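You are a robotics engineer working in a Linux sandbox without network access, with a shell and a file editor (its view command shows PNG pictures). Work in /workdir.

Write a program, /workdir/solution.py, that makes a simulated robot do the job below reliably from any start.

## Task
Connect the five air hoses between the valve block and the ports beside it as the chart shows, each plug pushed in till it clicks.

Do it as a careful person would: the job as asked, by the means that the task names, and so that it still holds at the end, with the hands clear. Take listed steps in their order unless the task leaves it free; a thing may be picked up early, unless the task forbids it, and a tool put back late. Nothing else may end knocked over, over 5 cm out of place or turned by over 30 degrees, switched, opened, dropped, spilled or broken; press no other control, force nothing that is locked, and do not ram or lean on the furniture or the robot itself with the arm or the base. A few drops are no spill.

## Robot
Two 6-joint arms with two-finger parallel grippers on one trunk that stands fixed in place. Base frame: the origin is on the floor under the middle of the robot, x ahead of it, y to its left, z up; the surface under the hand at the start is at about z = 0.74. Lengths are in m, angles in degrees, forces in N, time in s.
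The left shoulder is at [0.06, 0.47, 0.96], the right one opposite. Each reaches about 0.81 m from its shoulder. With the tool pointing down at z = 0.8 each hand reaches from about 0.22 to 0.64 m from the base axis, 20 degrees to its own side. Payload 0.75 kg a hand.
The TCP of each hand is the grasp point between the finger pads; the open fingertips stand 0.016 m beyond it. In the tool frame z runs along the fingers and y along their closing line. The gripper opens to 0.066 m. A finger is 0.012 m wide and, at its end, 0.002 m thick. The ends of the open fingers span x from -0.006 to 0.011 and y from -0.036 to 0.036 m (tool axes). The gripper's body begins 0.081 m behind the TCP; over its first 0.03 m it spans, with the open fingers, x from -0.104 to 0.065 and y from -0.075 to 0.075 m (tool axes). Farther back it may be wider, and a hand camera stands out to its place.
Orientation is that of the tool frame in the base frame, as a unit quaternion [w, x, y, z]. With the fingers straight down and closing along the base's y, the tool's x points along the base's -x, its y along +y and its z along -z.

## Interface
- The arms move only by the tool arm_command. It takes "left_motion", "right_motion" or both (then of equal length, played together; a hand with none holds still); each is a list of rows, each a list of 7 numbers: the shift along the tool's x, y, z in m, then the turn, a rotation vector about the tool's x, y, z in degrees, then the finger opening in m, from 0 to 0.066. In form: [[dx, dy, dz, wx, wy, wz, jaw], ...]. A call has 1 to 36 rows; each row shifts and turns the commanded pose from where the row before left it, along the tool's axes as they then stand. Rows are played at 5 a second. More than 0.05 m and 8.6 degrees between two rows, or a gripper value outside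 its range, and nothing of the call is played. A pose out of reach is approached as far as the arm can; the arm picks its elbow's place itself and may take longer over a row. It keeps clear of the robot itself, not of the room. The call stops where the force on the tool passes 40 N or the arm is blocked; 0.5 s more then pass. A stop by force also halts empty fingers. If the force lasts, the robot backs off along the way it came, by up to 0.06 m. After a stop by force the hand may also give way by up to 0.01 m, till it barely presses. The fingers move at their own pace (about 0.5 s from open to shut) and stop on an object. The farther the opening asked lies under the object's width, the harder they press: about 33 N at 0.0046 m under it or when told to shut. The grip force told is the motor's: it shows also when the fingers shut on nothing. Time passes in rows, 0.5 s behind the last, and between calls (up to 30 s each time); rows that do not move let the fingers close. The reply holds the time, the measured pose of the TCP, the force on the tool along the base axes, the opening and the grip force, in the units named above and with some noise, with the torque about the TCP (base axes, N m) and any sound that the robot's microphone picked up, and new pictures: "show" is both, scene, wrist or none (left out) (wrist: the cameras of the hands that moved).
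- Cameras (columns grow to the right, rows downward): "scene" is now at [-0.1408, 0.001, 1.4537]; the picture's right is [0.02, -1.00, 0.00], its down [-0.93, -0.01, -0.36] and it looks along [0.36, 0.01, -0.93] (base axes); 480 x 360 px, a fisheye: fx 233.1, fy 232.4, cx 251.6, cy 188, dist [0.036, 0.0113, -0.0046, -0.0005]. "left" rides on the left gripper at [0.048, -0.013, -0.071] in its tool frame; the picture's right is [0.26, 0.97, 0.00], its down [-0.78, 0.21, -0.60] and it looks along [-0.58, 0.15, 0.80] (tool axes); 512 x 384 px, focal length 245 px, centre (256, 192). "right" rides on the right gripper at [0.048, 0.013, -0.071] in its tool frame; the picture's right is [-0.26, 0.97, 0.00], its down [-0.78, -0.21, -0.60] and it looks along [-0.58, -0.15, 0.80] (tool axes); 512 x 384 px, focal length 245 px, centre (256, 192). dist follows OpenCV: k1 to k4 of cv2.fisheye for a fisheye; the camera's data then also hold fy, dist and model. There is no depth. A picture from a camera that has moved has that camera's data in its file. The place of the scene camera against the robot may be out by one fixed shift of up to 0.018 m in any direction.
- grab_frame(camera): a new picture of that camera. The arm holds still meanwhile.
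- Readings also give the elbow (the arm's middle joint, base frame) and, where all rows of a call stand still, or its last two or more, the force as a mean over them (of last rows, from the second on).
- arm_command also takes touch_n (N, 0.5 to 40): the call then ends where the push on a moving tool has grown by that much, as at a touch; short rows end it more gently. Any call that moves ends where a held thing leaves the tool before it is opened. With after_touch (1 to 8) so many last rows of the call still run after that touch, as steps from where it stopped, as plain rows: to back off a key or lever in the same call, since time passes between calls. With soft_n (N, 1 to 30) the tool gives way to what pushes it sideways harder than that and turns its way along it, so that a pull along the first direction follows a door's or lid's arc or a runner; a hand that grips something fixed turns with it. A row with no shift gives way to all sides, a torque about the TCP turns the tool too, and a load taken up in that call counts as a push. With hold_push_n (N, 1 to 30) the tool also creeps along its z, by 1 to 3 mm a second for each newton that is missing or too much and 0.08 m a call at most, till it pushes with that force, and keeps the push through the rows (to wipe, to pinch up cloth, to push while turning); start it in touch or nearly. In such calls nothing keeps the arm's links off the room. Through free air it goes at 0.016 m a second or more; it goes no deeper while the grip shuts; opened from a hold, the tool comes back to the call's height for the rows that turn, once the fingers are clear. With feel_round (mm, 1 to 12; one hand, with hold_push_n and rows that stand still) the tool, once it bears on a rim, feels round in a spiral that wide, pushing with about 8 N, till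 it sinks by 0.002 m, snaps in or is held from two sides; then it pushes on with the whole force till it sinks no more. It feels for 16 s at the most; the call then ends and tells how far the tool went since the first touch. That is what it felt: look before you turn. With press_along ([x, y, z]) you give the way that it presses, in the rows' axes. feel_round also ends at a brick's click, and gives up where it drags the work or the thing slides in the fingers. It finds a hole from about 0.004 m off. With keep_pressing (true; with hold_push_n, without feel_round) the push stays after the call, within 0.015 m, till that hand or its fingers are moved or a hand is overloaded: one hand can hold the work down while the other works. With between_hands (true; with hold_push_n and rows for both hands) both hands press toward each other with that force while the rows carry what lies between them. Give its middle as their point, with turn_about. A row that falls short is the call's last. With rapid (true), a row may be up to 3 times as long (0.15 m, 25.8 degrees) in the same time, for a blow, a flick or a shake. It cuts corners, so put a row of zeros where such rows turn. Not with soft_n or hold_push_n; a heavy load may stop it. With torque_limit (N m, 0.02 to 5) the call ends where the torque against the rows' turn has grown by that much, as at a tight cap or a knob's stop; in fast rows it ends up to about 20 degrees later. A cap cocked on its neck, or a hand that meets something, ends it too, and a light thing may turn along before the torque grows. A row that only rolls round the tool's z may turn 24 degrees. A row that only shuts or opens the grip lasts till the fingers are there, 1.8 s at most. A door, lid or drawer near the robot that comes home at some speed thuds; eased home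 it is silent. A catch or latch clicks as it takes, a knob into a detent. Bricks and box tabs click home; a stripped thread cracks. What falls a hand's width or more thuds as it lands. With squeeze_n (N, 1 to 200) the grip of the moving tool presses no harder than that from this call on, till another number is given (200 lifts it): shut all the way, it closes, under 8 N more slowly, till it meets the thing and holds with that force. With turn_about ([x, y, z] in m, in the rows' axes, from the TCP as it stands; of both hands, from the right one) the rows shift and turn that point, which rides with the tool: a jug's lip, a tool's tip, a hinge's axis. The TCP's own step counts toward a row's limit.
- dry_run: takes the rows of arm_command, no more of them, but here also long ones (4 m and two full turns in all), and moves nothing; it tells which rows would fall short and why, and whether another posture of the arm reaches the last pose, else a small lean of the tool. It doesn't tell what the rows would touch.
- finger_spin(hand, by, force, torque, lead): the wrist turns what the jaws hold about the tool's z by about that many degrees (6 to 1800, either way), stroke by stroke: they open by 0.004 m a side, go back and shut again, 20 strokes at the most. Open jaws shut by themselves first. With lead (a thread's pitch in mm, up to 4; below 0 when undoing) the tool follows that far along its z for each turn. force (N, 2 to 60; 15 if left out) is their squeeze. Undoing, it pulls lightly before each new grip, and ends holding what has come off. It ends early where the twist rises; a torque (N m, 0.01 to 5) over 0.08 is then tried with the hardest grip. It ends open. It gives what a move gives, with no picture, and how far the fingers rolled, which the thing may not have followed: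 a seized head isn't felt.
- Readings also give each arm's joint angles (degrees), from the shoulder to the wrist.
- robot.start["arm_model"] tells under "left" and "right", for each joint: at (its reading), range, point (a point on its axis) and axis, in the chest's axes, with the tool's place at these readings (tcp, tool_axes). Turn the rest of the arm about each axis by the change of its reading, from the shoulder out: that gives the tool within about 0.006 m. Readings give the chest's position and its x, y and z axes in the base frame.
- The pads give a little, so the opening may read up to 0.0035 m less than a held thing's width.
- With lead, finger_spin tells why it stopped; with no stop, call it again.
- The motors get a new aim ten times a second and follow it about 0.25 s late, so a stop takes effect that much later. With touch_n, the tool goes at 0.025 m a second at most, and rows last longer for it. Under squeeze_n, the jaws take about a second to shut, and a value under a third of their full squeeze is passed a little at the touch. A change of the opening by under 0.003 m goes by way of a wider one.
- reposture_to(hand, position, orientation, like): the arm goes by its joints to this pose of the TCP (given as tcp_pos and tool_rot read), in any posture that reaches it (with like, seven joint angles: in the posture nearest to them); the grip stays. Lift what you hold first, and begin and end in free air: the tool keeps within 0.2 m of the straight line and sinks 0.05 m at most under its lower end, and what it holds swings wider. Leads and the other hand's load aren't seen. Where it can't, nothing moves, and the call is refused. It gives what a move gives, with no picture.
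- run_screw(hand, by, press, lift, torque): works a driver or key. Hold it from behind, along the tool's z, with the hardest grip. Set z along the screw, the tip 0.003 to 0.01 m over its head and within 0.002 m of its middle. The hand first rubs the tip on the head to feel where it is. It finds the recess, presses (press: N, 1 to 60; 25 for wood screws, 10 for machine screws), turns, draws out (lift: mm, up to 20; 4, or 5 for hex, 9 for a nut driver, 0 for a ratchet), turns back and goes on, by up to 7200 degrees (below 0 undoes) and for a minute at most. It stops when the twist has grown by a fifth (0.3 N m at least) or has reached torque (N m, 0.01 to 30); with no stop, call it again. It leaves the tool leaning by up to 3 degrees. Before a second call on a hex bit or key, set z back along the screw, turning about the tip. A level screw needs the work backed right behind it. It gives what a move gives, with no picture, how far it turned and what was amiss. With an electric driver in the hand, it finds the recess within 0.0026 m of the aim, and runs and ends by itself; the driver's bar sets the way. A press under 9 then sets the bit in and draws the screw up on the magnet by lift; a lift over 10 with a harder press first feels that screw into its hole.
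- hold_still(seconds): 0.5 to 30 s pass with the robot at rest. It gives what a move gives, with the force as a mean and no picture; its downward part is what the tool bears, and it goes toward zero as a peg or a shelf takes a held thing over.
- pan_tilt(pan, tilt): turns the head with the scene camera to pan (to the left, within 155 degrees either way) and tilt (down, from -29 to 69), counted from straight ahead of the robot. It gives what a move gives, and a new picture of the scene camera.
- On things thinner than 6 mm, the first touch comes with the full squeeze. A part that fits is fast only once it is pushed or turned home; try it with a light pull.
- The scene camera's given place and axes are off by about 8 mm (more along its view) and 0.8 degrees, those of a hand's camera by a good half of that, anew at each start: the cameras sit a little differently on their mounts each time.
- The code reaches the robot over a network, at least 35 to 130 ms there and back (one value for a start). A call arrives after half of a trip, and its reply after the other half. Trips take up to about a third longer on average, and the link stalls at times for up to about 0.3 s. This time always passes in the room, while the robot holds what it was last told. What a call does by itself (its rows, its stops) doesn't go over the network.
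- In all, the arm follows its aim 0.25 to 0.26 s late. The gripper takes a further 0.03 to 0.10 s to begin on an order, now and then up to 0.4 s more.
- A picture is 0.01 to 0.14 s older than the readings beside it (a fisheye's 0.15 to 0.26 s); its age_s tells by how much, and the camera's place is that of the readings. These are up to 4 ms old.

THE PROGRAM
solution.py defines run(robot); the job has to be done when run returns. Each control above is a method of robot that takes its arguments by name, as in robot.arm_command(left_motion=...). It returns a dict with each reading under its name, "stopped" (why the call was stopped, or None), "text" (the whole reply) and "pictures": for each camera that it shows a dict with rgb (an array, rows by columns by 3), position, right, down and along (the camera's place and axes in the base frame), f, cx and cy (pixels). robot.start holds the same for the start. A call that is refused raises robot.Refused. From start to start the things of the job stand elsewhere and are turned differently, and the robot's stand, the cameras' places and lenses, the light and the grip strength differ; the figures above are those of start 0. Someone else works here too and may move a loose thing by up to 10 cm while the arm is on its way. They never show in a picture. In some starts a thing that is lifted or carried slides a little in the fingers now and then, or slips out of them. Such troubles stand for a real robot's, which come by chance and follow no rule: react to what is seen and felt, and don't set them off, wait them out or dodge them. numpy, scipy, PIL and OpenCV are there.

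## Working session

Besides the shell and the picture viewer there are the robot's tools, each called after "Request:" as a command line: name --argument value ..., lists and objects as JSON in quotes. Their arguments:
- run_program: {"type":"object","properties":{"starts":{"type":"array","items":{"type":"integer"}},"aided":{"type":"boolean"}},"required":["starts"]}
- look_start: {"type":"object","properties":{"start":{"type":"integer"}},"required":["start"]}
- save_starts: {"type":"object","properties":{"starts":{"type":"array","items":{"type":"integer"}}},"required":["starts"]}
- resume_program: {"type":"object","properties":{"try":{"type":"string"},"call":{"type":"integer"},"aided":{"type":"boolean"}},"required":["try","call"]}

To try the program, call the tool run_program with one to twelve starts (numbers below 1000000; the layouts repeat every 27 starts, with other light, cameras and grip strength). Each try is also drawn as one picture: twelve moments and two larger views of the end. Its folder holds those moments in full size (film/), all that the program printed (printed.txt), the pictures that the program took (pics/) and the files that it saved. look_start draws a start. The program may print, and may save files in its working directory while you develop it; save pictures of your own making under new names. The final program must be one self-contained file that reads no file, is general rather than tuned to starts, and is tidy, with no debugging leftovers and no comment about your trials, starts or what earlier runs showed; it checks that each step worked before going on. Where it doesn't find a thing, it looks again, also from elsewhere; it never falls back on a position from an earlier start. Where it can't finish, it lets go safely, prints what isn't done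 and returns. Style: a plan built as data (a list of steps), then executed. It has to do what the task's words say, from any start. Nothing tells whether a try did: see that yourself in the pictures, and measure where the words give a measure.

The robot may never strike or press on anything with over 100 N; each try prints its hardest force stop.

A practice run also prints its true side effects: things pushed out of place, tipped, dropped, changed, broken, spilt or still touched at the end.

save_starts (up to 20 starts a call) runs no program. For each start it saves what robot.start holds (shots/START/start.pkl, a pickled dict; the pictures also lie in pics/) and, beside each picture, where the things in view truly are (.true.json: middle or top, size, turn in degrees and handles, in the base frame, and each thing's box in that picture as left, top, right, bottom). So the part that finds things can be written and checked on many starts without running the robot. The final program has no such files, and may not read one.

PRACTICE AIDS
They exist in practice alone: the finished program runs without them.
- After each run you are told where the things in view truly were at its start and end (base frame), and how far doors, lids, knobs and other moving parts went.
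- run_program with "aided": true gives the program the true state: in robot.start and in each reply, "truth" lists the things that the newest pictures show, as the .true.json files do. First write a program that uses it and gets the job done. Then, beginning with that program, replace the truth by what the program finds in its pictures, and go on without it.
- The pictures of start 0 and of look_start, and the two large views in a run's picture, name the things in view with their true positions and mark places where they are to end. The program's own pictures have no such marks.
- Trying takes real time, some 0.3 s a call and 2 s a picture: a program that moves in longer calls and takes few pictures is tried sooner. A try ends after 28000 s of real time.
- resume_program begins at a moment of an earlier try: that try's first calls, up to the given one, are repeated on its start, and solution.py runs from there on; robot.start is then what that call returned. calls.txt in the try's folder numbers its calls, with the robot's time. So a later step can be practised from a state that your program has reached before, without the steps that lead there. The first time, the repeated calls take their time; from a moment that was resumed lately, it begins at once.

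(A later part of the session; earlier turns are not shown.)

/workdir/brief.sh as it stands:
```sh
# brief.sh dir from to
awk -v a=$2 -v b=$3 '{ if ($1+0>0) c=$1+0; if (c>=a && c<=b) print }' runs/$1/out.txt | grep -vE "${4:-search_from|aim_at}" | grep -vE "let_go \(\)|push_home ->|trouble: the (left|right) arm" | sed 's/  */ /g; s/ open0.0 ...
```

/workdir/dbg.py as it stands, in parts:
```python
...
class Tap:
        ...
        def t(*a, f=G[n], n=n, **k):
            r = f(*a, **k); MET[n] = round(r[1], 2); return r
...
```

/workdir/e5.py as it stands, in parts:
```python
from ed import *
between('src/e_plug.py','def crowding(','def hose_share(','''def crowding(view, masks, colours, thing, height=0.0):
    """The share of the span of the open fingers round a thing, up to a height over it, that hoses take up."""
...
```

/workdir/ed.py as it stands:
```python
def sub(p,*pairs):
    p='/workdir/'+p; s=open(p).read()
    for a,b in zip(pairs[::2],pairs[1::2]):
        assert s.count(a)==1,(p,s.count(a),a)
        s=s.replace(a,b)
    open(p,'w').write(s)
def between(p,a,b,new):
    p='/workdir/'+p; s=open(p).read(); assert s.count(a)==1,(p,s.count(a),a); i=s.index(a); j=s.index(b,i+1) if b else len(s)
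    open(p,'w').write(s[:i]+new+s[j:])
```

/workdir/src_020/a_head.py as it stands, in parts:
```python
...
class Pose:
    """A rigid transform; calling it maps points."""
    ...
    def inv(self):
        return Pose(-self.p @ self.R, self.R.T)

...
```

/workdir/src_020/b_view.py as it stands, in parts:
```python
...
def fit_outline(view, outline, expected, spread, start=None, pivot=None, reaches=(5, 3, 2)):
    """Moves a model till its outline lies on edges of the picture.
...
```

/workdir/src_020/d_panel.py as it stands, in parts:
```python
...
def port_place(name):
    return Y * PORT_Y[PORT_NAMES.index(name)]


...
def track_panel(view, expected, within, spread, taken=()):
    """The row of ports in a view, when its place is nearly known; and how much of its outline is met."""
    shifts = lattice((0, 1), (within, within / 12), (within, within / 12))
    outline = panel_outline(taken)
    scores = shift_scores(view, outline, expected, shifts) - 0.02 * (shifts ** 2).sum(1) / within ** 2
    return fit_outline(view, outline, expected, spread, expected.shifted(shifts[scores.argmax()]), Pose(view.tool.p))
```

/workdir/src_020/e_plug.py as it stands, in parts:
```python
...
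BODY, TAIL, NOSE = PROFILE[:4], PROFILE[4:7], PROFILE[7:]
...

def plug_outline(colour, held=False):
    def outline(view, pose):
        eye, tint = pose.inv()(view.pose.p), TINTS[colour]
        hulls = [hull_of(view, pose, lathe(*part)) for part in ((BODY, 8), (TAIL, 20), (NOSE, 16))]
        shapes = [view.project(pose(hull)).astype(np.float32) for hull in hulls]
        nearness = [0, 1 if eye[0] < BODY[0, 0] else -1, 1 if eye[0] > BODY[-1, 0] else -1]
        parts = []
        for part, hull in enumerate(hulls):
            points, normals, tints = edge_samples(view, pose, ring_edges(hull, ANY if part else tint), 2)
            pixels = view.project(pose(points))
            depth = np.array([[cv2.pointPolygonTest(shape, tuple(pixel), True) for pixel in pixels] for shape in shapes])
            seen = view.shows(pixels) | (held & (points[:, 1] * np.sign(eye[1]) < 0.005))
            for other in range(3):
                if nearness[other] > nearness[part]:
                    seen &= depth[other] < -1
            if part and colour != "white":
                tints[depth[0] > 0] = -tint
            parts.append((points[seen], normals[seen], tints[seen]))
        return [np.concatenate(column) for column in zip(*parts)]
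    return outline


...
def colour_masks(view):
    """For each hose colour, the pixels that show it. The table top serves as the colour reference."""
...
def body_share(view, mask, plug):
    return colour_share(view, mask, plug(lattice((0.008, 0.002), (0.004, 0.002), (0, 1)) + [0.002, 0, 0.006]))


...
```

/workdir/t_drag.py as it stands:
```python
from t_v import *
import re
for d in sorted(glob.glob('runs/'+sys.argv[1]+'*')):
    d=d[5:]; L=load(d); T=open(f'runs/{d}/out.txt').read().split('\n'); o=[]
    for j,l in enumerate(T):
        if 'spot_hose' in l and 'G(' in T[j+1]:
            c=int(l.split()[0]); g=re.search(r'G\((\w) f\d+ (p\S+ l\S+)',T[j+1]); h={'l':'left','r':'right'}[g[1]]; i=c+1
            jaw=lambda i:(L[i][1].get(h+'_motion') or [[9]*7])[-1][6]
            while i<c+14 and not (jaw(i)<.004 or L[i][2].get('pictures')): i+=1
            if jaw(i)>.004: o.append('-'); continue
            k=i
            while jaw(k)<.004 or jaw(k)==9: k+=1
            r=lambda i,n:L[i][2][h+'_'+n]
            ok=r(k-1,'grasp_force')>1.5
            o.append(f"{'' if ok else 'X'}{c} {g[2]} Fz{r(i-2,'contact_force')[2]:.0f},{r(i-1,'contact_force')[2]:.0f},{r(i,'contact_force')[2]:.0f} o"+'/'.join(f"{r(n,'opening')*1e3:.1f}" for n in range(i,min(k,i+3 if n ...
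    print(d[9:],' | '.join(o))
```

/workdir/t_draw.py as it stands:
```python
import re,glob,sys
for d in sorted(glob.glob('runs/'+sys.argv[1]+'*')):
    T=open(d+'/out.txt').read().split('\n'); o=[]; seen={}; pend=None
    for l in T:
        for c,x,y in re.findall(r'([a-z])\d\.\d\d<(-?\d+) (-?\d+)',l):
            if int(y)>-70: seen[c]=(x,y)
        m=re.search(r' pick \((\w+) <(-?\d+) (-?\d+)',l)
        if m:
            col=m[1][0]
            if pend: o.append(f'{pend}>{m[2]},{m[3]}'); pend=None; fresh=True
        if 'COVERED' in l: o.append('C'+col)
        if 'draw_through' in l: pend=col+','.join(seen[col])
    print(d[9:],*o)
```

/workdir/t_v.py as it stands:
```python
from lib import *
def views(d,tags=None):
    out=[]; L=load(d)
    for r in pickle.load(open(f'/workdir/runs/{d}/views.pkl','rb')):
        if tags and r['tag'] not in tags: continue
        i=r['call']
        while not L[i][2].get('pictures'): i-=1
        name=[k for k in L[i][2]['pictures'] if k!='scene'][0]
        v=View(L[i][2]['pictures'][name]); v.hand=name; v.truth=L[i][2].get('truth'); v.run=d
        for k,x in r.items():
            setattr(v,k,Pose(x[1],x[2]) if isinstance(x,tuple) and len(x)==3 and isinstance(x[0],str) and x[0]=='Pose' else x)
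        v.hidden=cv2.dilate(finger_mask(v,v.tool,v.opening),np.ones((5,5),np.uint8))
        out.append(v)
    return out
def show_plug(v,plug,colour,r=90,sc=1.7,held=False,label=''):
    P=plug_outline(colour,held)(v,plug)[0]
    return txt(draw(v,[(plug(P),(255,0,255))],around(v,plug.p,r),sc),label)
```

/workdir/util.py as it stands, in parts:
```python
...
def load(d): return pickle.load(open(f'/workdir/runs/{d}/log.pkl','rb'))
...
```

```bash
cd /workdir && python - <<'E'
from ed import *
sub('src/e_plug.py','def plug_outline(colour, held=False):\n    def outline','def plug_outline(colour, held=False, seated=False):\n    """Edges of a plug; a seated one hides its nose in the port."""\n    def outline',
'for part, hull in enumerate(hulls):','for part, hull in enumerate(hulls[:2] if seated else hulls):')
E
cat > t_seat.py <<'E'
from t_v import *
def est(v,panel,spread,piv,pen=8,outs=(0,.003,.006,.009),reaches=(5,3,2),seated=True):
    home=panel*Pose(port_place(v.port)-X*BODY[-1,0]); mask=v.m; fits=[]
    for out in outs:
        plug,met=fit_outline(v,plug_outline(v.colour,seated=seated),home*Pose(X*-out),spread,pivot=home*Pose(X*piv),reaches=reaches)
        o=-home.inv()(plug.p)[0]
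        if met>.3 and body_share(v,mask,plug)>.2: fits.append((met-pen*abs(o),o))
    return max(fits)[1]*1e3 if fits else np.nan
if __name__=='__main__':
  R=[];N=[]
  for d in sorted(sum([glob.glob('runs/'+a+'*') for a in sys.argv[1:]],[])):
    d=d[5:]
    for v in views(d,['seated']):
        panel=track_panel(v,v.panel,0.005,[0.002]*3+[0.5]*3,v.taken)[0]; p=panel(port_place(v.port)); v.m=colour_masks(v)[v.colour]
        T=[t for t in v.truth or [] if t['name']==v.colour+' hose plug' and np.linalg.norm(t['centre']-p)<.035]
        if not T: continue
        tr=-((T[0]['centre'][0]-0.499+.025)%.05-.025)*1000
        o2=np.arange(0,.0101,.002)
        R.append([v.opening>.05,tr,est(v,panel,[.002,.0006,.0006,12,3,3],.018,seated=False),est(v,panel,[.002,.0006,.0006,12,3,3],.018),est(v,panel,[.003,.0006,.0006,12,3,3],.018,4,o2,(3,2,2)),est(v,panel,[.003,.0004,.0004,12,3,3],.018,8,o2,(3,2,2))]); N.append(f'{d} {v.call} {v.port}')
  R=np.array(R)
  for far in (0,1):
    S=R[(R[:,0]==far)&(np.abs(R[:,1])<.5)][:,2:]; print(far,len(S),np.nanmean(S,0),np.nanstd(S,0),np.nanmax(S,0),np.isnan(S).sum(0),(S>1.0).sum(0))
  for n,r in zip(N,R):
    if abs(r[1])>.5: print(n,r.round(1))
E
time python t_seat.py 019 020
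```

```text
0 174 [-0.1412 -0.086  -0.3227 -0.6414] [0.6385 0.5736 0.5578 0.5005] [2.0761 2.1635 1.8572 1.757 ] [0 0 0 0] [6 5 5 3]
1 200 [-0.1386 -0.1257 -0.3758 -0.5537] [0.5923 0.4722 0.4342 0.4298] [2.1349 1.9495 0.6656 0.3114] [6 6 6 6] [7 2 0 0]
019_start1 425 EJECT [0.  1.  1.  1.4 1.2 0.9]
019_start1 568 1 [ 1.   1.   1.1  1.   0.4 -0. ]
019_start1 576 EJECT [ 1.   1.   0.9  0.6  0.1 -0.2]
019_start17 388 BACK [0.  1.  0.4 0.4 0.5 0.2]
019_start17 568 BACK [1.  1.  2.8 2.  0.8 0.5]
019_start17 569 BACK [1.  1.  0.4 0.9 0.6 0.2]
019_start17 570 BACK [1.  1.  0.6 0.6 0.7 0.4]
019_start22 246 2 [ 0.   1.   1.2  1.   0.7 -0.1]
019_start22 516 1 [1.  1.  1.6 1.6 0.9 0.3]
019_start22 517 1 [1.  1.  0.7 0.8 0.3 0. ]
019_start22 518 2 [ 1.   1.  -0.2 -0.4 -0.5 -0.7]
019_start22 523 SUCK [1.  2.  1.6 0.8 1.2 0.8]
019_start7 390 EJECT [ 0.   1.   0.2  0.   0.  -0.1]
019_start7 728 FOLD [1.  2.  1.6 0.9 1.2 0.8]
019_start7 729 FOLD [1.  2.  1.8 1.3 1.4 1.3]
019_start7 730 FOLD [1.  2.  1.1 1.7 1.7 1.2]
019_start7 736 2 [1.  3.  1.  1.1 1.8 1.1]
019_start7 737 2 [1.  3.  0.9 0.9 1.2 1.1]
019_start7 738 2 [1.  3.  3.1 1.3 1.4 1.4]
019_start7 742 SUCK [1.  4.  5.  4.4 3.5 2.7]
019_start7 743 SUCK [1.  4.  2.7 2.4 3.5 3.3]
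019_start7 744 SUCK [1.  4.  4.  4.3 2.7 3.1]
019_start7 745 SUCK [0.  4.  3.1 3.1 3.  3. ]
019_start7 756 SUCK [0.  2.  1.4 1.3 0.9 0.6]
019_start7 758 SUCK [ 1.   2.   1.4  0.1  0.5 -0.1]
019_start7 759 SUCK [1.  2.  0.7 1.4 0.7 0.7]
019_start9 221 2 [ 0.   1.  -0.2 -0.5 -0.5 -0.7]
020_start22 530 FOLD [1.  1.  0.4 0.5 0.4 0.5]
020_start22 532 1 [1.  1.  0.1 0.1 0.1 0.1]
020_start22 611 FOLD [1.  1.  0.2 0.3 0.2 0. ]
020_start22 613 1 [1.  1.  0.1 0.1 0.1 0.1]
020_start7 552 SUCK [1.  4.  1.5 2.  3.4 2.1]
020_start7 553 SUCK [1.  4.  3.2 3.6 2.4 2.4]
020_start7 554 SUCK [1.  4.  3.  3.5 3.1 3.1]
020_start7 555 SUCK [0.  4.  3.4 3.5 2.9 2.6]
real	1m50.507s
user	1m48.123s
sys	0m2.088s
```

```bash
cd /workdir && python - <<'E'
from util import *
import collections
for d in ('020_start0','020_start15'):
    L=load(d); keys=collections.Counter()
    for i,(n,k,r) in enumerate(L):
        keys.update(r.keys())
        if 'reach' in r.get('text',''):
            print(i,n,{a:b for a,b in r.items() if a not in('pictures','truth','text') and not a.startswith(('left_','right_'))}, [len(v) for a,v in k.items() if 'motion' in a])
    print(keys)
E
tail -30 runs/020_start0/out.txt | cut -c1-200
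```

```text
468 arm_command {'stopped': None, 'time': 1027.4, 'right hand out of reach, approached as far as the arm can': 'row 1 (row 1: joint 2 at its end (1 is at the shoulder); short by 0.012 m and 0.0 degrees)', "right joints allow a turn about the tool's z of": [130.0, -210.0], 'chest position': [0.0001, 0.0001, 0.9601], 'chest axes': [[1.0, 0.0, 0.0], [0.0, 1.0, 0.0], [0.0, 0.0, 1.0]], 'head pan, tilt': [0.9, 68.8]} [12]
469 arm_command {'stopped': None, 'time': 1028.3, 'right hand out of reach, approached as far as the arm can': 'row 1 (row 1: joint 2 at its end (1 is at the shoulder); short by 0.029 m and 2.0 degrees)', "right joints allow a turn about the tool's z of": [130.0, -210.0], 'chest position': [0.0001, 0.0001, 0.9601], 'chest axes': [[1.0, 0.0, 0.0], [0.0, 1.0, 0.0], [0.0, 0.0, 1.0]], 'head pan, tilt': [0.9, 68.8]} [15]
470 arm_command {'stopped': None, 'time': 1029.3, 'right hand out of reach, approached as far as the arm can': 'row 1 (row 1: joint 2 at its end (1 is at the shoulder); short by 0.037 m and 2.0 degrees)', "right joints allow a turn about the tool's z of": [130.0, -210.0], 'chest position': [0.0001, 0.0001, 0.9601], 'chest axes': [[1.0, 0.0, 0.0], [0.0, 1.0, 0.0], [0.0, 0.0, 1.0]], 'head pan, tilt': [0.9, 68.8]} [18]
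471 arm_command {'stopped': None, 'time': 1030.4, 'right hand out of reach, approached as far as the arm can': 'row 1 (row 1: joint 2 at its end (1 is at the shoulder); short by 0.035 m and 1.0 degrees)', "right joints allow a turn about the tool's z of": [130.0, -220.0], 'chest position': [0.0001, 0.0001, 0.9601], 'chest axes': [[1.0, 0.0, 0.0], [0.0, 1.0, 0.0], [0.0, 0.0, 1.0]], 'head pan, tilt': [0.9, 68.8]} [22]
472 arm_command {'stopped': None, 'time': 1031.2, 'right hand out of reach, approached as far as the arm can': 'row 1 (row 1: joint 2 at its end (1 is at the shoulder); short by 0.044 m and 1.0 degrees)', "right joints allow a turn about the tool's z of": [130.0, -220.0], 'chest position': [0.0001, 0.0001, 0.9601], 'chest axes': [[1.0, 0.0, 0.0], [0.0, 1.0, 0.0], [0.0, 0.0, 1.0]], 'head pan, tilt': [0.9, 68.8]} [24]
473 arm_command {'stopped': None, 'time': 1032.1, 'right hand out of reach, approached as far as the arm can': 'row 1 (row 1: joint 2 at its end (1 is at the shoulder); short by 0.043 m and 2.0 degrees)', "right joints allow a turn about the tool's z of": [130.0, -220.0], 'chest position': [0.0001, 0.0001, 0.9601], 'chest axes': [[1.0, 0.0, 0.0], [0.0, 1.0, 0.0], [0.0, 0.0, 1.0]], 'head pan, tilt': [0.9, 68.8]} [23]
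474 arm_command {'stopped': None, 'time': 1033.0, 'right hand out of reach, approached as far as the arm can': 'row 1 (row 1: joint 2 at its end (1 is at the shoulder); short by 0.042 m and 2.0 degrees)', "right joints allow a turn about the tool's z of": [130.0, -220.0], 'chest position': [0.0001, 0.0001, 0.9601], 'chest axes': [[1.0, 0.0, 0.0], [0.0, 1.0, 0.0], [0.0, 0.0, 1.0]], 'head pan, tilt': [0.9, 68.8]} [23]
475 arm_command {'stopped': None, 'time': 1033.8, 'right hand out of reach, approached as far as the arm can': 'row 1 (row 1: joint 2 at its end (1 is at the shoulder); short by 0.043 m and 1.0 degrees)', "right joints allow a turn about the tool's z of": [130.0, -220.0], 'chest position': [0.0001, 0.0001, 0.9601], 'chest axes': [[1.0, 0.0, 0.0], [0.0, 1.0, 0.0], [0.0, 0.0, 1.0]], 'head pan, tilt': [0.9, 68.8]} [25]
476 arm_command {'stopped': None, 'time': 1034.7, 'right hand out of reach, approached as far as the arm can': 'row 1 (row 1: joint 2 at its end (1 is at the shoulder); short by 0.05 m and 2.0 degrees)', "right joints allow a turn about the tool's z of": [130.0, -220.0], 'chest position': [0.0001, 0.0001, 0.9601], 'chest axes': [[1.0, 0.0, 0.0], [0.0, 1.0, 0.0], [0.0, 0.0, 1.0]], 'head pan, tilt': [0.9, 68.8]} [25]
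477 arm_command {'stopped': None, 'time': 1035.5, 'right hand out of reach, approached as far as the arm can': 'row 1 (row 1: joint 2 at its end (1 is at the shoulder); short by 0.046 m and 2.0 degrees)', "right joints allow a turn about the tool's z of": [130.0, -220.0], 'chest position': [0.0001, 0.0001, 0.9601], 'chest axes': [[1.0, 0.0, 0.0], [0.0, 1.0, 0.0], [0.0, 0.0, 1.0]], 'head pan, tilt': [0.9, 68.8]} [25]
479 arm_command {'stopped': None, 'time': 1038.5, 'right hand out of reach, approached as far as the arm can': 'row 1 (row 1: joint 2 at its end (1 is at the shoulder); short by 0.044 m and 1.0 degrees)', "right joints allow a turn about the tool's z of": [130.0, -220.0], 'chest position': [0.0001, 0.0001, 0.9601], 'chest axes': [[1.0, 0.0, 0.0], [0.0, 1.0, 0.0], [0.0, 0.0, 1.0]], 'head pan, tilt': [0.9, 68.8]} [27]
482 arm_command {'stopped': None, 'time': 1044.5, 'right hand out of reach, approached as far as the arm can': 'row 1 (row 1: joint 2 at its end (1 is at the shoulder); short by 0.047 m and 1.0 degrees)', "right joints allow a turn about the tool's z of": [130.0, -220.0], 'chest position': [0.0001, 0.0001, 0.9601], 'chest axes': [[1.0, 0.0, 0.0], [0.0, 1.0, 0.0], [0.0, 0.0, 1.0]], 'head pan, tilt': [0.9, 68.8]} [20]
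483 arm_command {'stopped': None, 'time': 1045.8, 'right hand out of reach, approached as far as the arm can': 'row 1 (row 1: joint 2 at its end (1 is at the shoulder); short by 0.039 m and 2.0 degrees)', "right joints allow a turn about the tool's z of": [130.0, -220.0], 'chest position': [0.0001, 0.0001, 0.9601], 'chest axes': [[1.0, 0.0, 0.0], [0.0, 1.0, 0.0], [0.0, 0.0, 1.0]], 'head pan, tilt': [0.9, 68.8]} [20]
484 arm_command {'stopped': None, 'time': 1047.0, 'right hand out of reach, approached as far as the arm can': 'row 1 (row 1: joint 2 at its end (1 is at the shoulder); short by 0.041 m and 1.0 degrees)', "right joints allow a turn about the tool's z of": [130.0, -220.0], 'chest position': [0.0001, 0.0001, 0.9601], 'chest axes': [[1.0, 0.0, 0.0], [0.0, 1.0, 0.0], [0.0, 0.0, 1.0]], 'head pan, tilt': [0.9, 68.8]} [25]
485 arm_command {'stopped': None, 'time': 1048.1, 'right hand out of reach, approached as far as the arm can': 'row 1 (row 1: joint 2 at its end (1 is at the shoulder); short by 0.046 m and 1.0 degrees)', "right joints allow a turn about the tool's z of": [130.0, -220.0], 'chest position': [0.0001, 0.0001, 0.9601], 'chest axes': [[1.0, 0.0, 0.0], [0.0, 1.0, 0.0], [0.0, 0.0, 1.0]], 'head pan, tilt': [0.9, 68.8]} [26]
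487 arm_command {'stopped': None, 'time': 1051.0, 'right hand out of reach, approached as far as the arm can': 'row 1 (row 1: joint 2 at its end (1 is at the shoulder); short by 0.047 m and 1.0 degrees)', "right joints allow a turn about the tool's z of": [130.0, -220.0], 'chest position': [0.0001, 0.0001, 0.9601], 'chest axes': [[1.0, 0.0, 0.0], [0.0, 1.0, 0.0], [0.0, 0.0, 1.0]], 'head pan, tilt': [0.9, 68.8]} [27]
489 arm_command {'stopped': None, 'time': 1054.4, 'right hand out of reach, approached as far as the arm can': 'row 1 (row 1: joint 2 at its end (1 is at the shoulder); short by 0.046 m and 1.0 degrees)', "right joints allow a turn about the tool's z of": [130.0, -220.0], 'chest position': [0.0001, 0.0001, 0.9601], 'chest axes': [[1.0, 0.0, 0.0], [0.0, 1.0, 0.0], [0.0, 0.0, 1.0]], 'head pan, tilt': [0.9, 68.8]} [27]
490 arm_command {'stopped': None, 'time': 1056.2, 'left hand out of reach, approached as far as the arm can': 'row 6 (row 6: the arm would meet the other arm; short by 0.011 m and 0.0 degrees)', "left joints allow a turn about the tool's z of": [0.0, -130.0], 'chest position': [0.0001, 0.0001, 0.9601], 'chest axes': [[1.0, 0.0, 0.0], [0.0, 1.0, 0.0], [0.0, 0.0, 1.0]], 'head pan, tilt': [0.9, 68.8]} [9]
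492 arm_command {'stopped': None, 'time': 1060.4, 'right hand out of reach, approached as far as the arm can': 'row 1 (row 1: joint 2 at its end (1 is at the shoulder); short by 0.047 m and 1.0 degrees)', "right joints allow a turn about the tool's z of": [130.0, -220.0], 'chest position': [0.0001, 0.0001, 0.9601], 'chest axes': [[1.0, 0.0, 0.0], [0.0, 1.0, 0.0], [0.0, 0.0, 1.0]], 'head pan, tilt': [0.9, 68.8]} [22]
493 arm_command {'stopped': None, 'time': 1061.5, 'right hand out of reach, approached as far as the arm can': 'row 1 (row 1: joint 2 at its end (1 is at the shoulder); short by 0.042 m and 3.0 degrees)', "right joints allow a turn about the tool's z of": [130.0, -220.0], 'chest position': [0.0001, 0.0001, 0.9601], 'chest axes': [[1.0, 0.0, 0.0], [0.0, 1.0, 0.0], [0.0, 0.0, 1.0]], 'head pan, tilt': [0.9, 68.8]} [20]
494 arm_command {'stopped': None, 'time': 1062.7, 'right hand out of reach, approached as far as the arm can': 'row 1 (row 1: joint 2 at its end (1 is at the shoulder); short by 0.044 m and 2.0 degrees)', "right joints allow a turn about the tool's z of": [130.0, -220.0], 'chest position': [0.0001, 0.0001, 0.9601], 'chest axes': [[1.0, 0.0, 0.0], [0.0, 1.0, 0.0], [0.0, 0.0, 1.0]], 'head pan, tilt': [0.9, 68.8]} [25]
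495 arm_command {'stopped': None, 'time': 1063.8, 'right hand out of reach, approached as far as the arm can': 'row 1 (row 1: joint 2 at its end (1 is at the shoulder); short by 0.046 m and 1.0 degrees)', "right joints allow a turn about the tool's z of": [130.0, -220.0], 'chest position': [0.0001, 0.0001, 0.9601], 'chest axes': [[1.0, 0.0, 0.0], [0.0, 1.0, 0.0], [0.0, 0.0, 1.0]], 'head pan, tilt': [0.9, 68.8]} [27]
497 arm_command {'stopped': None, 'time': 1066.8, 'right hand out of reach, approached as far as the arm can': 'row 1 (row 1: joint 2 at its end (1 is at the shoulder); short by 0.046 m and 1.0 degrees)', "right joints allow a turn about the tool's z of": [130.0, -220.0], 'chest position': [0.0001, 0.0001, 0.9601], 'chest axes': [[1.0, 0.0, 0.0], [0.0, 1.0, 0.0], [0.0, 0.0, 1.0]], 'head pan, tilt': [0.9, 68.8]} [27]
499 arm_command {'stopped': None, 'time': 1070.2, 'right hand out of reach, approached as far as the arm can': 'row 1 (row 1: joint 2 at its end (1 is at the shoulder); short by 0.046 m and 1.0 degrees)', "right joints allow a turn about the tool's z of": [130.0, -220.0], 'chest position': [0.0001, 0.0001, 0.9601], 'chest axes': [[1.0, 0.0, 0.0], [0.0, 1.0, 0.0], [0.0, 0.0, 1.0]], 'head pan, tilt': [0.9, 68.8]} [27]
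502 arm_command {'stopped': None, 'time': 1076.8, 'right hand out of reach, approached as far as the arm can': 'row 1 (row 1: joint 2 at its end (1 is at the shoulder); short by 0.045 m and 1.0 degrees)', "right joints allow a turn about the tool's z of": [130.0, -220.0], 'chest position': [0.0001, 0.0001, 0.9601], 'chest axes': [[1.0, 0.0, 0.0], [0.0, 1.0, 0.0], [0.0, 0.0, 1.0]], 'head pan, tilt': [0.9, 68.8]} [25]
503 arm_command {'stopped': None, 'time': 1078.0, 'right hand out of reach, approached as far as the arm can': 'row 1 (row 1: joint 2 at its end (1 is at the shoulder); short by 0.046 m and 2.0 degrees)', "right joints allow a turn about the tool's z of": [130.0, -220.0], 'chest position': [0.0001, 0.0001, 0.9601], 'chest axes': [[1.0, 0.0, 0.0], [0.0, 1.0, 0.0], [0.0, 0.0, 1.0]], 'head pan, tilt': [0.9, 68.8]} [25]
504 arm_command {'stopped': None, 'time': 1079.1, 'right hand out of reach, approached as far as the arm can': 'row 1 (row 1: joint 2 at its end (1 is at the shoulder); short by 0.047 m and 1.0 degrees)', "right joints allow a turn about the tool's z of": [130.0, -220.0], 'chest position': [0.0001, 0.0001, 0.9601], 'chest axes': [[1.0, 0.0, 0.0], [0.0, 1.0, 0.0], [0.0, 0.0, 1.0]], 'head pan, tilt': [0.9, 68.8]} [29]
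505 arm_command {'stopped': None, 'time': 1080.3, 'right hand out of reach, approached as far as the arm can': 'row 1 (row 1: joint 2 at its end (1 is at the shoulder); short by 0.049 m and 1.0 degrees)', "right joints allow a turn about the tool's z of": [130.0, -220.0], 'chest position': [0.0001, 0.0001, 0.9601], 'chest axes': [[1.0, 0.0, 0.0], [0.0, 1.0, 0.0], [0.0, 0.0, 1.0]], 'head pan, tilt': [0.9, 68.8]} [28]
507 arm_command {'stopped': None, 'time': 1083.4, 'right hand out of reach, approached as far as the arm can': 'row 1 (row 1: joint 2 at its end (1 is at the shoulder); short by 0.047 m and 1.0 degrees)', "right joints allow a turn about the tool's z of": [130.0, -220.0], 'chest position': [0.0001, 0.0001, 0.9601], 'chest axes': [[1.0, 0.0, 0.0], [0.0, 1.0, 0.0], [0.0, 0.0, 1.0]], 'head pan, tilt': [0.9, 68.8]} [27]
510 arm_command {'stopped': None, 'time': 1089.3, 'right hand out of reach, approached as far as the arm can': 'row 1 (row 1: joint 2 at its end (1 is at the shoulder); short by 0.046 m and 1.0 degrees)', "right joints allow a turn about the tool's z of": [130.0, -220.0], 'chest position': [0.0001, 0.0001, 0.9601], 'chest axes': [[1.0, 0.0, 0.0], [0.0, 1.0, 0.0], [0.0, 0.0, 1.0]], 'head pan, tilt': [0.9, 68.8]} [20]
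511 arm_command {'stopped': None, 'time': 1090.5, 'right hand out of reach, approached as far as the arm can': 'row 1 (row 1: joint 2 at its end (1 is at the shoulder); short by 0.041 m and 2.0 degrees)', "right joints allow a turn about the tool's z of": [130.0, -220.0], 'chest position': [0.0001, 0.0001, 0.9601], 'chest axes': [[1.0, 0.0, 0.0], [0.0, 1.0, 0.0], [0.0, 0.0, 1.0]], 'head pan, tilt': [0.9, 68.8]} [21]
512 arm_command {'stopped': None, 'time': 1091.6, 'right hand out of reach, approached as far as the arm can': 'row 1 (row 1: joint 2 at its end (1 is at the shoulder); short by 0.041 m and 2.0 degrees)', "right joints allow a turn about the tool's z of": [130.0, -220.0], 'chest position': [0.0001, 0.0001, 0.9601], 'chest axes': [[1.0, 0.0, 0.0], [0.0, 1.0, 0.0], [0.0, 0.0, 1.0]], 'head pan, tilt': [0.9, 68.8]} [25]
513 arm_command {'stopped': None, 'time': 1092.6, 'right hand out of reach, approached as far as the arm can': 'row 1 (row 1: joint 2 at its end (1 is at the shoulder); short by 0.049 m and 1.0 degrees)', "right joints allow a turn about the tool's z of": [130.0, -220.0], 'chest position': [0.0001, 0.0001, 0.9601], 'chest axes': [[1.0, 0.0, 0.0], [0.0, 1.0, 0.0], [0.0, 0.0, 1.0]], 'head pan, tilt': [0.9, 68.8]} [26]
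515 arm_command {'stopped': None, 'time': 1095.8, 'right hand out of reach, approached as far as the arm can': 'row 1 (row 1: joint 2 at its end (1 is at the shoulder); short by 0.046 m and 1.0 degrees)', "right joints allow a turn about the tool's z of": [130.0, -220.0], 'chest position': [0.0001, 0.0001, 0.9601], 'chest axes': [[1.0, 0.0, 0.0], [0.0, 1.0, 0.0], [0.0, 0.0, 1.0]], 'head pan, tilt': [0.9, 68.8]} [27]
517 arm_command {'stopped': None, 'time': 1099.1, 'right hand out of reach, approached as far as the arm can': 'row 1 (row 1: joint 2 at its end (1 is at the shoulder); short by 0.045 m and 1.0 degrees)', "right joints allow a turn about the tool's z of": [130.0, -220.0], 'chest position': [0.0001, 0.0001, 0.9601], 'chest axes': [[1.0, 0.0, 0.0], [0.0, 1.0, 0.0], [0.0, 0.0, 1.0]], 'head pan, tilt': [0.9, 68.8]} [27]
518 arm_command {'stopped': None, 'time': 1101.1, 'left hand out of reach, approached as far as the arm can': 'row 7 (row 7: the arm would meet the other arm; short by 0.006 m and 1.0 degrees)', "left joints allow a turn about the tool's z of": [0.0, -130.0], 'chest position': [0.0001, 0.0001, 0.9601], 'chest axes': [[1.0, 0.0, 0.0], [0.0, 1.0, 0.0], [0.0, 0.0, 1.0]], 'head pan, tilt': [0.9, 68.8]} [9]
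< truncated lines 37-58 >
...pped': None, 'time': 1154.8, 'right hand out of reach, approached as far as the arm can': 'row 1 (row 1: joint 2 at its end (1 is at the shoulder); short by 0.045 m and 1.0 degrees)', "right joints allow a turn about the tool's z of": [120.0, -220.0], 'chest position': [0.0001, 0.0001, 0.9601], 'chest axes': [[1.0, 0.0, 0.0], [0.0, 1.0, 0.0], [0.0, 0.0, 1.0]], 'head pan, tilt': [0.9, 68.8]} [27]
553 arm_command {'stopped': None, 'time': 1157.8, 'right hand out of reach, approached as far as the arm can': 'row 1 (row 1: joint 2 at its end (1 is at the shoulder); short by 0.047 m and 1.0 degrees)', "right joints allow a turn about the tool's z of": [130.0, -220.0], 'chest position': [0.0001, 0.0001, 0.9601], 'chest axes': [[1.0, 0.0, 0.0], [0.0, 1.0, 0.0], [0.0, 0.0, 1.0]], 'head pan, tilt': [0.9, 68.8]} [27]
555 arm_command {'stopped': None, 'time': 1161.3, 'right hand out of reach, approached as far as the arm can': 'row 1 (row 1: joint 2 at its end (1 is at the shoulder); short by 0.048 m and 1.0 degrees)', "right joints allow a turn about the tool's z of": [120.0, -220.0], 'chest position': [0.0001, 0.0001, 0.9601], 'chest axes': [[1.0, 0.0, 0.0], [0.0, 1.0, 0.0], [0.0, 0.0, 1.0]], 'head pan, tilt': [0.9, 68.8]} [27]
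558 arm_command {'stopped': None, 'time': 1167.8, 'right hand out of reach, approached as far as the arm can': 'row 1 (row 1: joint 2 at its end (1 is at the shoulder); short by 0.048 m and 1.0 degrees)', "right joints allow a turn about the tool's z of": [130.0, -220.0], 'chest position': [0.0001, 0.0001, 0.9601], 'chest axes': [[1.0, 0.0, 0.0], [0.0, 1.0, 0.0], [0.0, 0.0, 1.0]], 'head pan, tilt': [0.9, 68.8]} [25]
559 arm_command {'stopped': None, 'time': 1169.0, 'right hand out of reach, approached as far as the arm can': 'row 1 (row 1: joint 2 at its end (1 is at the shoulder); short by 0.047 m and 2.0 degrees)', "right joints allow a turn about the tool's z of": [130.0, -220.0], 'chest position': [0.0001, 0.0001, 0.9601], 'chest axes': [[1.0, 0.0, 0.0], [0.0, 1.0, 0.0], [0.0, 0.0, 1.0]], 'head pan, tilt': [0.9, 68.8]} [25]
560 arm_command {'stopped': None, 'time': 1170.3, 'right hand out of reach, approached as far as the arm can': 'row 1 (row 1: joint 2 at its end (1 is at the shoulder); short by 0.043 m and 2.0 degrees)', "right joints allow a turn about the tool's z of": [130.0, -220.0], 'chest position': [0.0001, 0.0001, 0.9601], 'chest axes': [[1.0, 0.0, 0.0], [0.0, 1.0, 0.0], [0.0, 0.0, 1.0]], 'head pan, tilt': [0.9, 68.8]} [30]
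561 arm_command {'stopped': None, 'time': 1171.5, 'right hand out of reach, approached as far as the arm can': 'row 1 (row 1: joint 2 at its end (1 is at the shoulder); short by 0.046 m and 1.0 degrees)', "right joints allow a turn about the tool's z of": [130.0, -220.0], 'chest position': [0.0001, 0.0001, 0.9601], 'chest axes': [[1.0, 0.0, 0.0], [0.0, 1.0, 0.0], [0.0, 0.0, 1.0]], 'head pan, tilt': [0.9, 68.8]} [28]
563 arm_command {'stopped': None, 'time': 1174.7, 'right hand out of reach, approached as far as the arm can': 'row 1 (row 1: joint 2 at its end (1 is at the shoulder); short by 0.048 m and 1.0 degrees)', "right joints allow a turn about the tool's z of": [130.0, -220.0], 'chest position': [0.0001, 0.0001, 0.9601], 'chest axes': [[1.0, 0.0, 0.0], [0.0, 1.0, 0.0], [0.0, 0.0, 1.0]], 'head pan, tilt': [0.9, 68.8]} [27]
566 arm_command {'stopped': None, 'time': 1180.7, 'right hand out of reach, approached as far as the arm can': 'row 1 (row 1: joint 2 at its end (1 is at the shoulder); short by 0.044 m and 1.0 degrees)', "right joints allow a turn about the tool's z of": [130.0, -220.0], 'chest position': [0.0001, 0.0001, 0.9601], 'chest axes': [[1.0, 0.0, 0.0], [0.0, 1.0, 0.0], [0.0, 0.0, 1.0]], 'head pan, tilt': [0.9, 68.8]} [21]
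567 arm_command {'stopped': None, 'time': 1181.8, 'right hand out of reach, approached as far as the arm can': 'row 1 (row 1: joint 2 at its end (1 is at the shoulder); short by 0.041 m and 3.0 degrees)', "right joints allow a turn about the tool's z of": [130.0, -220.0], 'chest position': [0.0001, 0.0001, 0.9601], 'chest axes': [[1.0, 0.0, 0.0], [0.0, 1.0, 0.0], [0.0, 0.0, 1.0]], 'head pan, tilt': [0.9, 68.8]} [21]
568 arm_command {'stopped': None, 'time': 1183.0, 'right hand out of reach, approached as far as the arm can': 'row 1 (row 1: joint 2 at its end (1 is at the shoulder); short by 0.042 m and 2.0 degrees)', "right joints allow a turn about the tool's z of": [130.0, -220.0], 'chest position': [0.0001, 0.0001, 0.9601], 'chest axes': [[1.0, 0.0, 0.0], [0.0, 1.0, 0.0], [0.0, 0.0, 1.0]], 'head pan, tilt': [0.9, 68.8]} [25]
569 arm_command {'stopped': None, 'time': 1184.4, 'right hand out of reach, approached as far as the arm can': 'row 1 (row 1: joint 2 at its end (1 is at the shoulder); short by 0.043 m and 1.0 degrees)', "right joints allow a turn about the tool's z of": [130.0, -220.0], 'chest position': [0.0001, 0.0001, 0.9601], 'chest axes': [[1.0, 0.0, 0.0], [0.0, 1.0, 0.0], [0.0, 0.0, 1.0]], 'head pan, tilt': [0.9, 68.8]} [27]
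571 arm_command {'stopped': None, 'time': 1187.6, 'right hand out of reach, approached as far as the arm can': 'row 1 (row 1: joint 2 at its end (1 is at the shoulder); short by 0.043 m and 1.0 degrees)', "right joints allow a turn about the tool's z of": [130.0, -220.0], 'chest position': [0.0001, 0.0001, 0.9601], 'chest axes': [[1.0, 0.0, 0.0], [0.0, 1.0, 0.0], [0.0, 0.0, 1.0]], 'head pan, tilt': [0.9, 68.8]} [28]
573 arm_command {'stopped': None, 'time': 1191.1, 'right hand out of reach, approached as far as the arm can': 'row 1 (row 1: joint 2 at its end (1 is at the shoulder); short by 0.042 m and 1.0 degrees)', "right joints allow a turn about the tool's z of": [130.0, -220.0], 'chest position': [0.0001, 0.0001, 0.9601], 'chest axes': [[1.0, 0.0, 0.0], [0.0, 1.0, 0.0], [0.0, 0.0, 1.0]], 'head pan, tilt': [0.9, 68.8]} [28]
574 arm_command {'stopped': None, 'time': 1193.1, 'left hand out of reach, approached as far as the arm can': 'row 7 (row 7: the arm would meet the other arm; short by 0.006 m and 1.0 degrees)', "left joints allow a turn about the tool's z of": [0.0, -20.0], 'chest position': [0.0001, 0.0001, 0.9601], 'chest axes': [[1.0, 0.0, 0.0], [0.0, 1.0, 0.0], [0.0, 0.0, 1.0]], 'head pan, tilt': [0.9, 68.8]} [9]
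576 arm_command {'stopped': None, 'time': 1197.6, 'right hand out of reach, approached as far as the arm can': 'row 1 (row 1: joint 2 at its end (1 is at the shoulder); short by 0.045 m and 1.0 degrees)', "right joints allow a turn about the tool's z of": [130.0, -220.0], 'chest position': [0.0001, 0.0001, 0.9601], 'chest axes': [[1.0, 0.0, 0.0], [0.0, 1.0, 0.0], [0.0, 0.0, 1.0]], 'head pan, tilt': [0.9, 68.8]} [23]
577 arm_command {'stopped': None, 'time': 1199.0, 'right hand out of reach, approached as far as the arm can': 'row 1 (row 1: joint 2 at its end (1 is at the shoulder); short by 0.045 m and 4.0 degrees)', "right joints allow a turn about the tool's z of": [130.0, -220.0], 'chest position': [0.0001, 0.0001, 0.9601], 'chest axes': [[1.0, 0.0, 0.0], [0.0, 1.0, 0.0], [0.0, 0.0, 1.0]], 'head pan, tilt': [0.9, 68.8]} [20]
578 arm_command {'stopped': None, 'time': 1200.4, 'right hand out of reach, approached as far as the arm can': 'row 1 (row 1: joint 2 at its end (1 is at the shoulder); short by 0.045 m and 2.0 degrees)', "right joints allow a turn about the tool's z of": [130.0, -220.0], 'chest position': [0.0001, 0.0001, 0.9601], 'chest axes': [[1.0, 0.0, 0.0], [0.0, 1.0, 0.0], [0.0, 0.0, 1.0]], 'head pan, tilt': [0.9, 68.8]} [25]
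579 arm_command {'stopped': None, 'time': 1201.6, 'right hand out of reach, approached as far as the arm can': 'row 1 (row 1: joint 2 at its end (1 is at the shoulder); short by 0.045 m and 1.0 degrees)', "right joints allow a turn about the tool's z of": [130.0, -220.0], 'chest position': [0.0001, 0.0001, 0.9601], 'chest axes': [[1.0, 0.0, 0.0], [0.0, 1.0, 0.0], [0.0, 0.0, 1.0]], 'head pan, tilt': [0.9, 68.8]} [27]
581 arm_command {'stopped': None, 'time': 1204.7, 'right hand out of reach, approached as far as the arm can': 'row 1 (row 1: joint 2 at its end (1 is at the shoulder); short by 0.043 m and 1.0 degrees)', "right joints allow a turn about the tool's z of": [130.0, -220.0], 'chest position': [0.0001, 0.0001, 0.9601], 'chest axes': [[1.0, 0.0, 0.0], [0.0, 1.0, 0.0], [0.0, 0.0, 1.0]], 'head pan, tilt': [0.9, 68.8]} [28]
583 arm_command {'stopped': None, 'time': 1208.1, 'right hand out of reach, approached as far as the arm can': 'row 1 (row 1: joint 2 at its end (1 is at the shoulder); short by 0.041 m and 1.0 degrees)', "right joints allow a turn about the tool's z of": [120.0, -220.0], 'chest position': [0.0001, 0.0001, 0.9601], 'chest axes': [[1.0, 0.0, 0.0], [0.0, 1.0, 0.0], [0.0, 0.0, 1.0]], 'head pan, tilt': [0.9, 68.8]} [28]
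586 arm_command {'stopped': None, 'time': 1214.7, 'right hand out of reach, approached as far as the arm can': 'row 1 (row 1: joint 2 at its end (1 is at the shoulder); short by 0.044 m and 1.0 degrees)', "right joints allow a turn about the tool's z of": [120.0, -220.0], 'chest position': [0.0001, 0.0001, 0.9601], 'chest axes': [[1.0, 0.0, 0.0], [0.0, 1.0, 0.0], [0.0, 0.0, 1.0]], 'head pan, tilt': [0.9, 68.8]} [26]
587 arm_command {'stopped': None, 'time': 1216.0, 'right hand out of reach, approached as far as the arm can': 'row 1 (row 1: joint 2 at its end (1 is at the shoulder); short by 0.05 m and 3.0 degrees)', "right joints allow a turn about the tool's z of": [130.0, -220.0], 'chest position': [0.0001, 0.0001, 0.9601], 'chest axes': [[1.0, 0.0, 0.0], [0.0, 1.0, 0.0], [0.0, 0.0, 1.0]], 'head pan, tilt': [0.9, 68.8]} [25]
588 arm_command {'stopped': None, 'time': 1217.4, 'right hand out of reach, approached as far as the arm can': 'row 1 (row 1: joint 2 at its end (1 is at the shoulder); short by 0.043 m and 2.0 degrees)', "right joints allow a turn about the tool's z of": [120.0, -220.0], 'chest position': [0.0001, 0.0001, 0.9601], 'chest axes': [[1.0, 0.0, 0.0], [0.0, 1.0, 0.0], [0.0, 0.0, 1.0]], 'head pan, tilt': [0.9, 68.8]} [30]
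589 arm_command {'stopped': None, 'time': 1218.7, 'right hand out of reach, approached as far as the arm can': 'row 1 (row 1: joint 2 at its end (1 is at the shoulder); short by 0.047 m and 1.0 degrees)', "right joints allow a turn about the tool's z of": [120.0, -220.0], 'chest position': [0.0001, 0.0001, 0.9601], 'chest axes': [[1.0, 0.0, 0.0], [0.0, 1.0, 0.0], [0.0, 0.0, 1.0]], 'head pan, tilt': [0.9, 68.8]} [28]
Counter({'stopped': 590, 'text': 590, 'time': 590, 'left_tcp_pos': 590, 'left_tool_rot': 590, 'left_contact_force': 590, 'left_moment': 590, 'left_opening': 590, 'left_grasp_force': 590, 'left_joint angles': 590, 'left_elbow': 590, 'right_tcp_pos': 590, 'right_tool_rot': 590, 'right_contact_force': 590, 'right_moment': 590, 'right_opening': 590, 'right_grasp_force': 590, 'right_joint angles': 590, 'right_elbow': 590, 'chest position': 590, 'chest axes': 590, 'head pan, tilt': 590, 'truth': 590, 'pictures': 590, "right joints allow a turn about the tool's z of": 357, 'left_mean force': 245, 'right_mean force': 245, "left joints allow a turn about the tool's z of": 228, 'right hand out of reach, approached as far as the arm can': 78, 'heard': 10, 'left hand out of reach, approached as far as the arm can': 4, 'arm_model': 1, 'stopped in row 5 (right hand)': 1, 'stopped in row 5 (left hand)': 1})
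590 arm_command {'stopped': None, 'time': 1395.3, 'right hand out of reach, approached as far as the arm can': "row 5 (row 5: the arm would meet the robot's body; short by 0.003 m and 0.0 degrees)", "right joints allow a turn about the tool's z of": [0.0, -60.0], 'chest position': [0.0001, -0.0, 0.9601], 'chest axes': [[1.0, 0.0, -0.0001], [0.0, 1.0, -0.0001], [0.0001, 0.0001, 1.0]], 'head pan, tilt': [-19.0, 48.1], 'stops so far': '1, the hardest at 40 N'} [8]
Counter({'stopped': 681, 'text': 681, 'time': 681, 'left_tcp_pos': 681, 'left_tool_rot': 681, 'left_contact_force': 681, 'left_moment': 681, 'left_opening': 681, 'left_grasp_force': 681, 'left_joint angles': 681, 'left_elbow': 681, 'right_tcp_pos': 681, 'right_tool_rot': 681, 'right_contact_force': 681, 'right_moment': 681, 'right_opening': 681, 'right_grasp_force': 681, 'right_joint angles': 681, 'right_elbow': 681, 'chest position': 681, 'chest axes': 681, 'head pan, tilt': 681, 'truth': 681, 'pictures': 681, "right joints allow a turn about the tool's z of": 421, 'left_mean force': 341, 'right_mean force': 341, "left joints allow a turn about the tool's z of": 252, 'stops so far': 120, 'heard': 12, 'arm_model': 1, 'stopped in row 7 (right hand)': 1, 'stopped in row 5 (right hand)': 1, 'stopped in row 21 (right hand)': 1, 'stopped in row 1 (right hand)': 1, 'stopped in row 3 (right hand)': 1, 'right hand out of reach, approached as far as the arm can': 1})
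 577  search_from -> (-0.13 -0.24) 
 578  go ->  off[ 92.8 422.7 -46.9] 12 F[-0.9 -0.6  0.3] open0.066 q[51. 70. 12. -5. 88. 46.] want[ 10.   1. 120.   0.  58.   1.]
 578  search_from -> (-0.13 -0.39) 
 579  go ->  off[ 167.2  395.7 -124.5] 12 F[0.3 0.6 0.5] open0.066 q[51. 69. 12. -5. 87. 46.] want[ 20. -17. 123.   0.  73.  20.]
 580  go ->  off[ 2.8 12.8  9.8] 2 F[0.2 1.2 1. ] open0.066 q[ 26. -22. 139.   1.  58.  16.] want[ 30. -19. 139.  -0.  57.  20.]
 580  search_from -> (-0.25 0.38) 
 581  go ->  off[ 167.2  395.8 -124.6] 12 F[-0.6 -1.3  1.2] open0.066 q[51. 70. 12. -5. 88. 46.] want[ 20. -17. 123.   0.  73.  20.]
 582  go ->  off[ 0.6 11.8 12.6] 2 F[-3.   2.3  0.1] open0.066 q[ 51.  -5. 123.  -1.  58.  42.] want[ 53.  -1. 121.  -0.  58.  43.]
 582  search_from -> (-0.25 0.24) 
 583  go ->  off[ 167.   396.  -124.9] 12 F[-0.7 -0.5  0.8] open0.066 q[51. 70. 12. -5. 88. 46.] want[ 20. -17. 123.   0.  73.  20.]
 584  go ->  off[-0.1 11.9 20.9] 2 F[-2.8  3.3 -1.6] open0.066 q[65. 18. 91. -1. 67. 55.] want[65. 23. 87. -0. 68. 55.]
 584  search_from -> (-0.25 0.08) 
 585  go ->  off[-3.2 13.2 11.4] 2 F[ 3.  -1.5  1.1] open0.066 q[ 17. -20. 124.   1.  72.  16.] want[ 20. -17. 123.  -0.  71.  21.]
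 586  go ->  off[215.  115.5 -57.7] 12 F[-0.5  0.3  1.8] open0.066 q[51. 69. 12. -5. 87. 46.] want[62. 16. 97.  0. 66. 52.]
 586  search_from -> (-0.25 -0.08) 
 587  go ->  off[213.2 276.1 -57.8] 12 F[-0.3  0.3  1.3] open0.066 q[51. 70. 12. -5. 87. 46.] want[ 47.  -6. 126.   0.  59.  37.]
 587  search_from -> (-0.25 -0.24) 
 588  go ->  off[212.2 426.1 -57.9] 12 F[ 0.6 -0.3  0.2] open0.066 q[51. 70. 12. -5. 87. 46.] want[ 17. -22. 141.   0.  60.   7.]
 588  search_from -> (-0.25 -0.39) 
  trouble: no loose yellow plug is to be seen
 588  let_go ()
 588  check_ports ()
 588  let_go ()
 589  go ->  off[ 167.4  398.  -125.4] 13 F[-0.8 -1.3  1. ] open0.066 q[51. 70. 12. -5. 87. 46.] want[ 20. -17. 123.   0.  73.  20.]
white hose: connected
blue hose: connected
red hose: connected
yellow hose: NOT connected to port EJECT
green hose: NOT connected to port BLOW
real 1352 cpu 155
```

```bash
cd /workdir && python - <<'E'
from util import *
L=load('020_start0')
print(L[0][2]['arm_model']['right']['range'], L[0][2]['arm_model']['right']['point'])
for i in range(464,471): print(i,L[i][2]['right_joint angles'],L[i][2]['right_tcp_pos'])
E
sh brief.sh 020_start0 460 470 xxx 170; python t_draw.py 020; python t_drag.py 020
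```

```text
[[-175.0, 175.0], [-104.0, 70.0], [0.0, 0.0], [2.0, 178.0], [-175.0, 175.0], [-105.0, 126.0], [-175.0, 175.0]] [[0.06, -0.47, -0.0481], [0.06, -0.47, 0.0], [0.06, -0.47, 0.0], [0.1254, -0.391, 0.2882], [0.2501, -0.2403, 0.3294], [0.3125, -0.1649, 0.35], [0.3118, -0.1661, 0.2453]]
464 [19.7, -16.5, 0.0, 122.8, 0.1, 73.2, 20.0] [0.3061, -0.3813, 0.9806]
465 [19.7, -16.5, 0.0, 122.8, 0.1, 73.2, 20.0] [0.306, -0.3814, 0.9806]
466 [19.7, -16.6, 0.0, 122.9, 0.1, 73.2, 19.9] [0.3058, -0.3816, 0.9805]
467 [47.9, 70.9, 0.0, 13.3, -3.4, 91.5, 43.1] [0.482, -0.02, 0.834]
468 [47.9, 70.1, 0.0, 12.8, -3.3, 93.0, 43.1] [0.4803, -0.0219, 0.8445]
469 [48.7, 69.6, 0.0, 12.7, -3.7, 93.0, 43.6] [0.476, -0.0162, 0.85]
470 [48.7, 69.6, 0.0, 12.6, -3.8, 93.1, 43.7] [0.476, -0.016, 0.8508]
 468 go -> off[-1.1 45.9 9. ] 5 F[ 0.4 0.7 -1.8] open0.066 q[48. 70. 13. -3. 93. 43.] want[44. 56. 42. 0. 81. 39.]
 469 go -> off[-5.7 96.6 14.5] 5 F[ 1. 0.3 -3.7] open0.066 q[49. 69. 13. -4. 93. 44.] want[40. 47. 59. 0. 73. 36.]
 470 go -> off[ -6.4 181.7 15.3] 5 F[ 0.5 0.8 -3.4] open0.066 q[49. 70. 13. -4. 93. 44.] want[33. 37. 79. 0. 63. 28.]
start0 r-134,349>-141,253 g-175,187>-185,73
start13 r-150,259>-130,241 Cr Cr Cr Cr Cr w-90,276>-123,118 g-205,96>-169,13
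start14 w-118,155>-112,156 Cw Cw g-184,137>-164,27 Cg Cg y-163,285>-202,30 Cy
start15 Cb Cb r-125,321>-137,237 Cr g-111,188>-114,51 Cg y-163,349>-217,27 Cr Cr
start20 w-171,173>-177,147 Cw Cw g-192,195>-218,42 y-158,275>-199,26 Cy Cy
start22 r-125,349>-123,235 Cr g-92,227>-92,56 Cy Cg
start25 r-71,316>-76,281 Cr g-145,241>-184,37 y-206,283>-211,30
start6 Cr w-147,220>-186,-240 w-182,156>-168,115 g-204,103>-173,-4 y-207,327>-213,26
start7 Cr w-124,176>-138,119 Cw Cw Cw g-116,244>-138,25 Cg
start9 Cw g-193,150>-251,61 Cy Cy y-71,317>-140,-2
0 X64 p18 l-32 Fz3,5,1 o2.6/3.3/3.3 F33 | X88 p-12 l-24 Fz13,6,1 o2.9/2.6/3.3 F32
13 65 p-12 l0 Fz8,0,-0 o2.8 F31 | 200 p0 l0 Fz19,0,-0 o3.4 F5 | 221 p-12 l0 Fz17,5,0 o3.7 F3 | X240 p-12 l4 Fz18,5,-0 o4.0 F0 | 254 p0 l4 Fz15,6,2 o3.4 F5
14 251 p0 l0 Fz20,2,1 o2.4 F23 | 264 p18 l0 Fz17,3,1 o3.5 F4 | 350 p0 l0 Fz8,1,4 o3.5 F4 | 370 p0 l0 Fz10,1,1 o3.5 F4 | 468 p0 l-4 Fz9,6,2 o3.5 F4
15 - | 148 p0 l-8 Fz16,3,2 o3.6 F5 | 262 p0 l0 Fz17,5,3 o3.6 F4 | 413 p0 l0 Fz11,5,3 o3.6 F5 | - | 579 p0 l8 Fz11,2,-0 o3.6 F4
20 35 p-12 l-28 Fz12,0,-0 o2.5 F22 | 246 p0 l0 Fz13,2,2 o3.9 F3 | 265 p0 l0 Fz16,8,4 o3.9 F6 | X413 p0 l0 Fz19,4,1 o2.5/2.8/2.8 F22 | 429 p0 l-4 Fz13,1,1 o3.6 F4
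22 83 p0 l-28 Fz8,-1,0 o3.6 F6 | 223 p0 l0 Fz12,1,0 o3.4 F5 | 437 p0 l0 Fz14,-0,0 o3.6 F4 | 567 p0 l0 Fz8,3,-1 o3.4 F4
25 195 p0 l0 Fz21,10,4 o3.5 F2
6 133 p0 l0 Fz7,2,1 o3.6 F4 | 317 p-12 l0 Fz26,10,-0 o2.5 F17
7 77 p-12 l-32 Fz20,6,0 o3.2 F5 | X195 p0 l0 Fz12,6,1 o2.9/2.9/2.9 F20 | 308 p0 l0 Fz15,3,4 o3.6 F5 | 327 p0 l-4 Fz15,7,2 o3.6 F4 | 347 p-12 l-4 Fz15,3,0 o3.6 F4 | 435 p0 l0 Fz19,8,6 o3.6 F5
9 83 p0 l-28 Fz10,0,0 o3.5 F6 | - | X293 p0 l-8 Fz15,4,1 o2.4 F0 | 371 p0 l-8 Fz8,1,0 o3.5 F5 | X491 p0 l0 Fz14,4,1 o3.5/3.5/3.5 F3 | 514 p0 l0 Fz6,1,0 o3.5 F4
```

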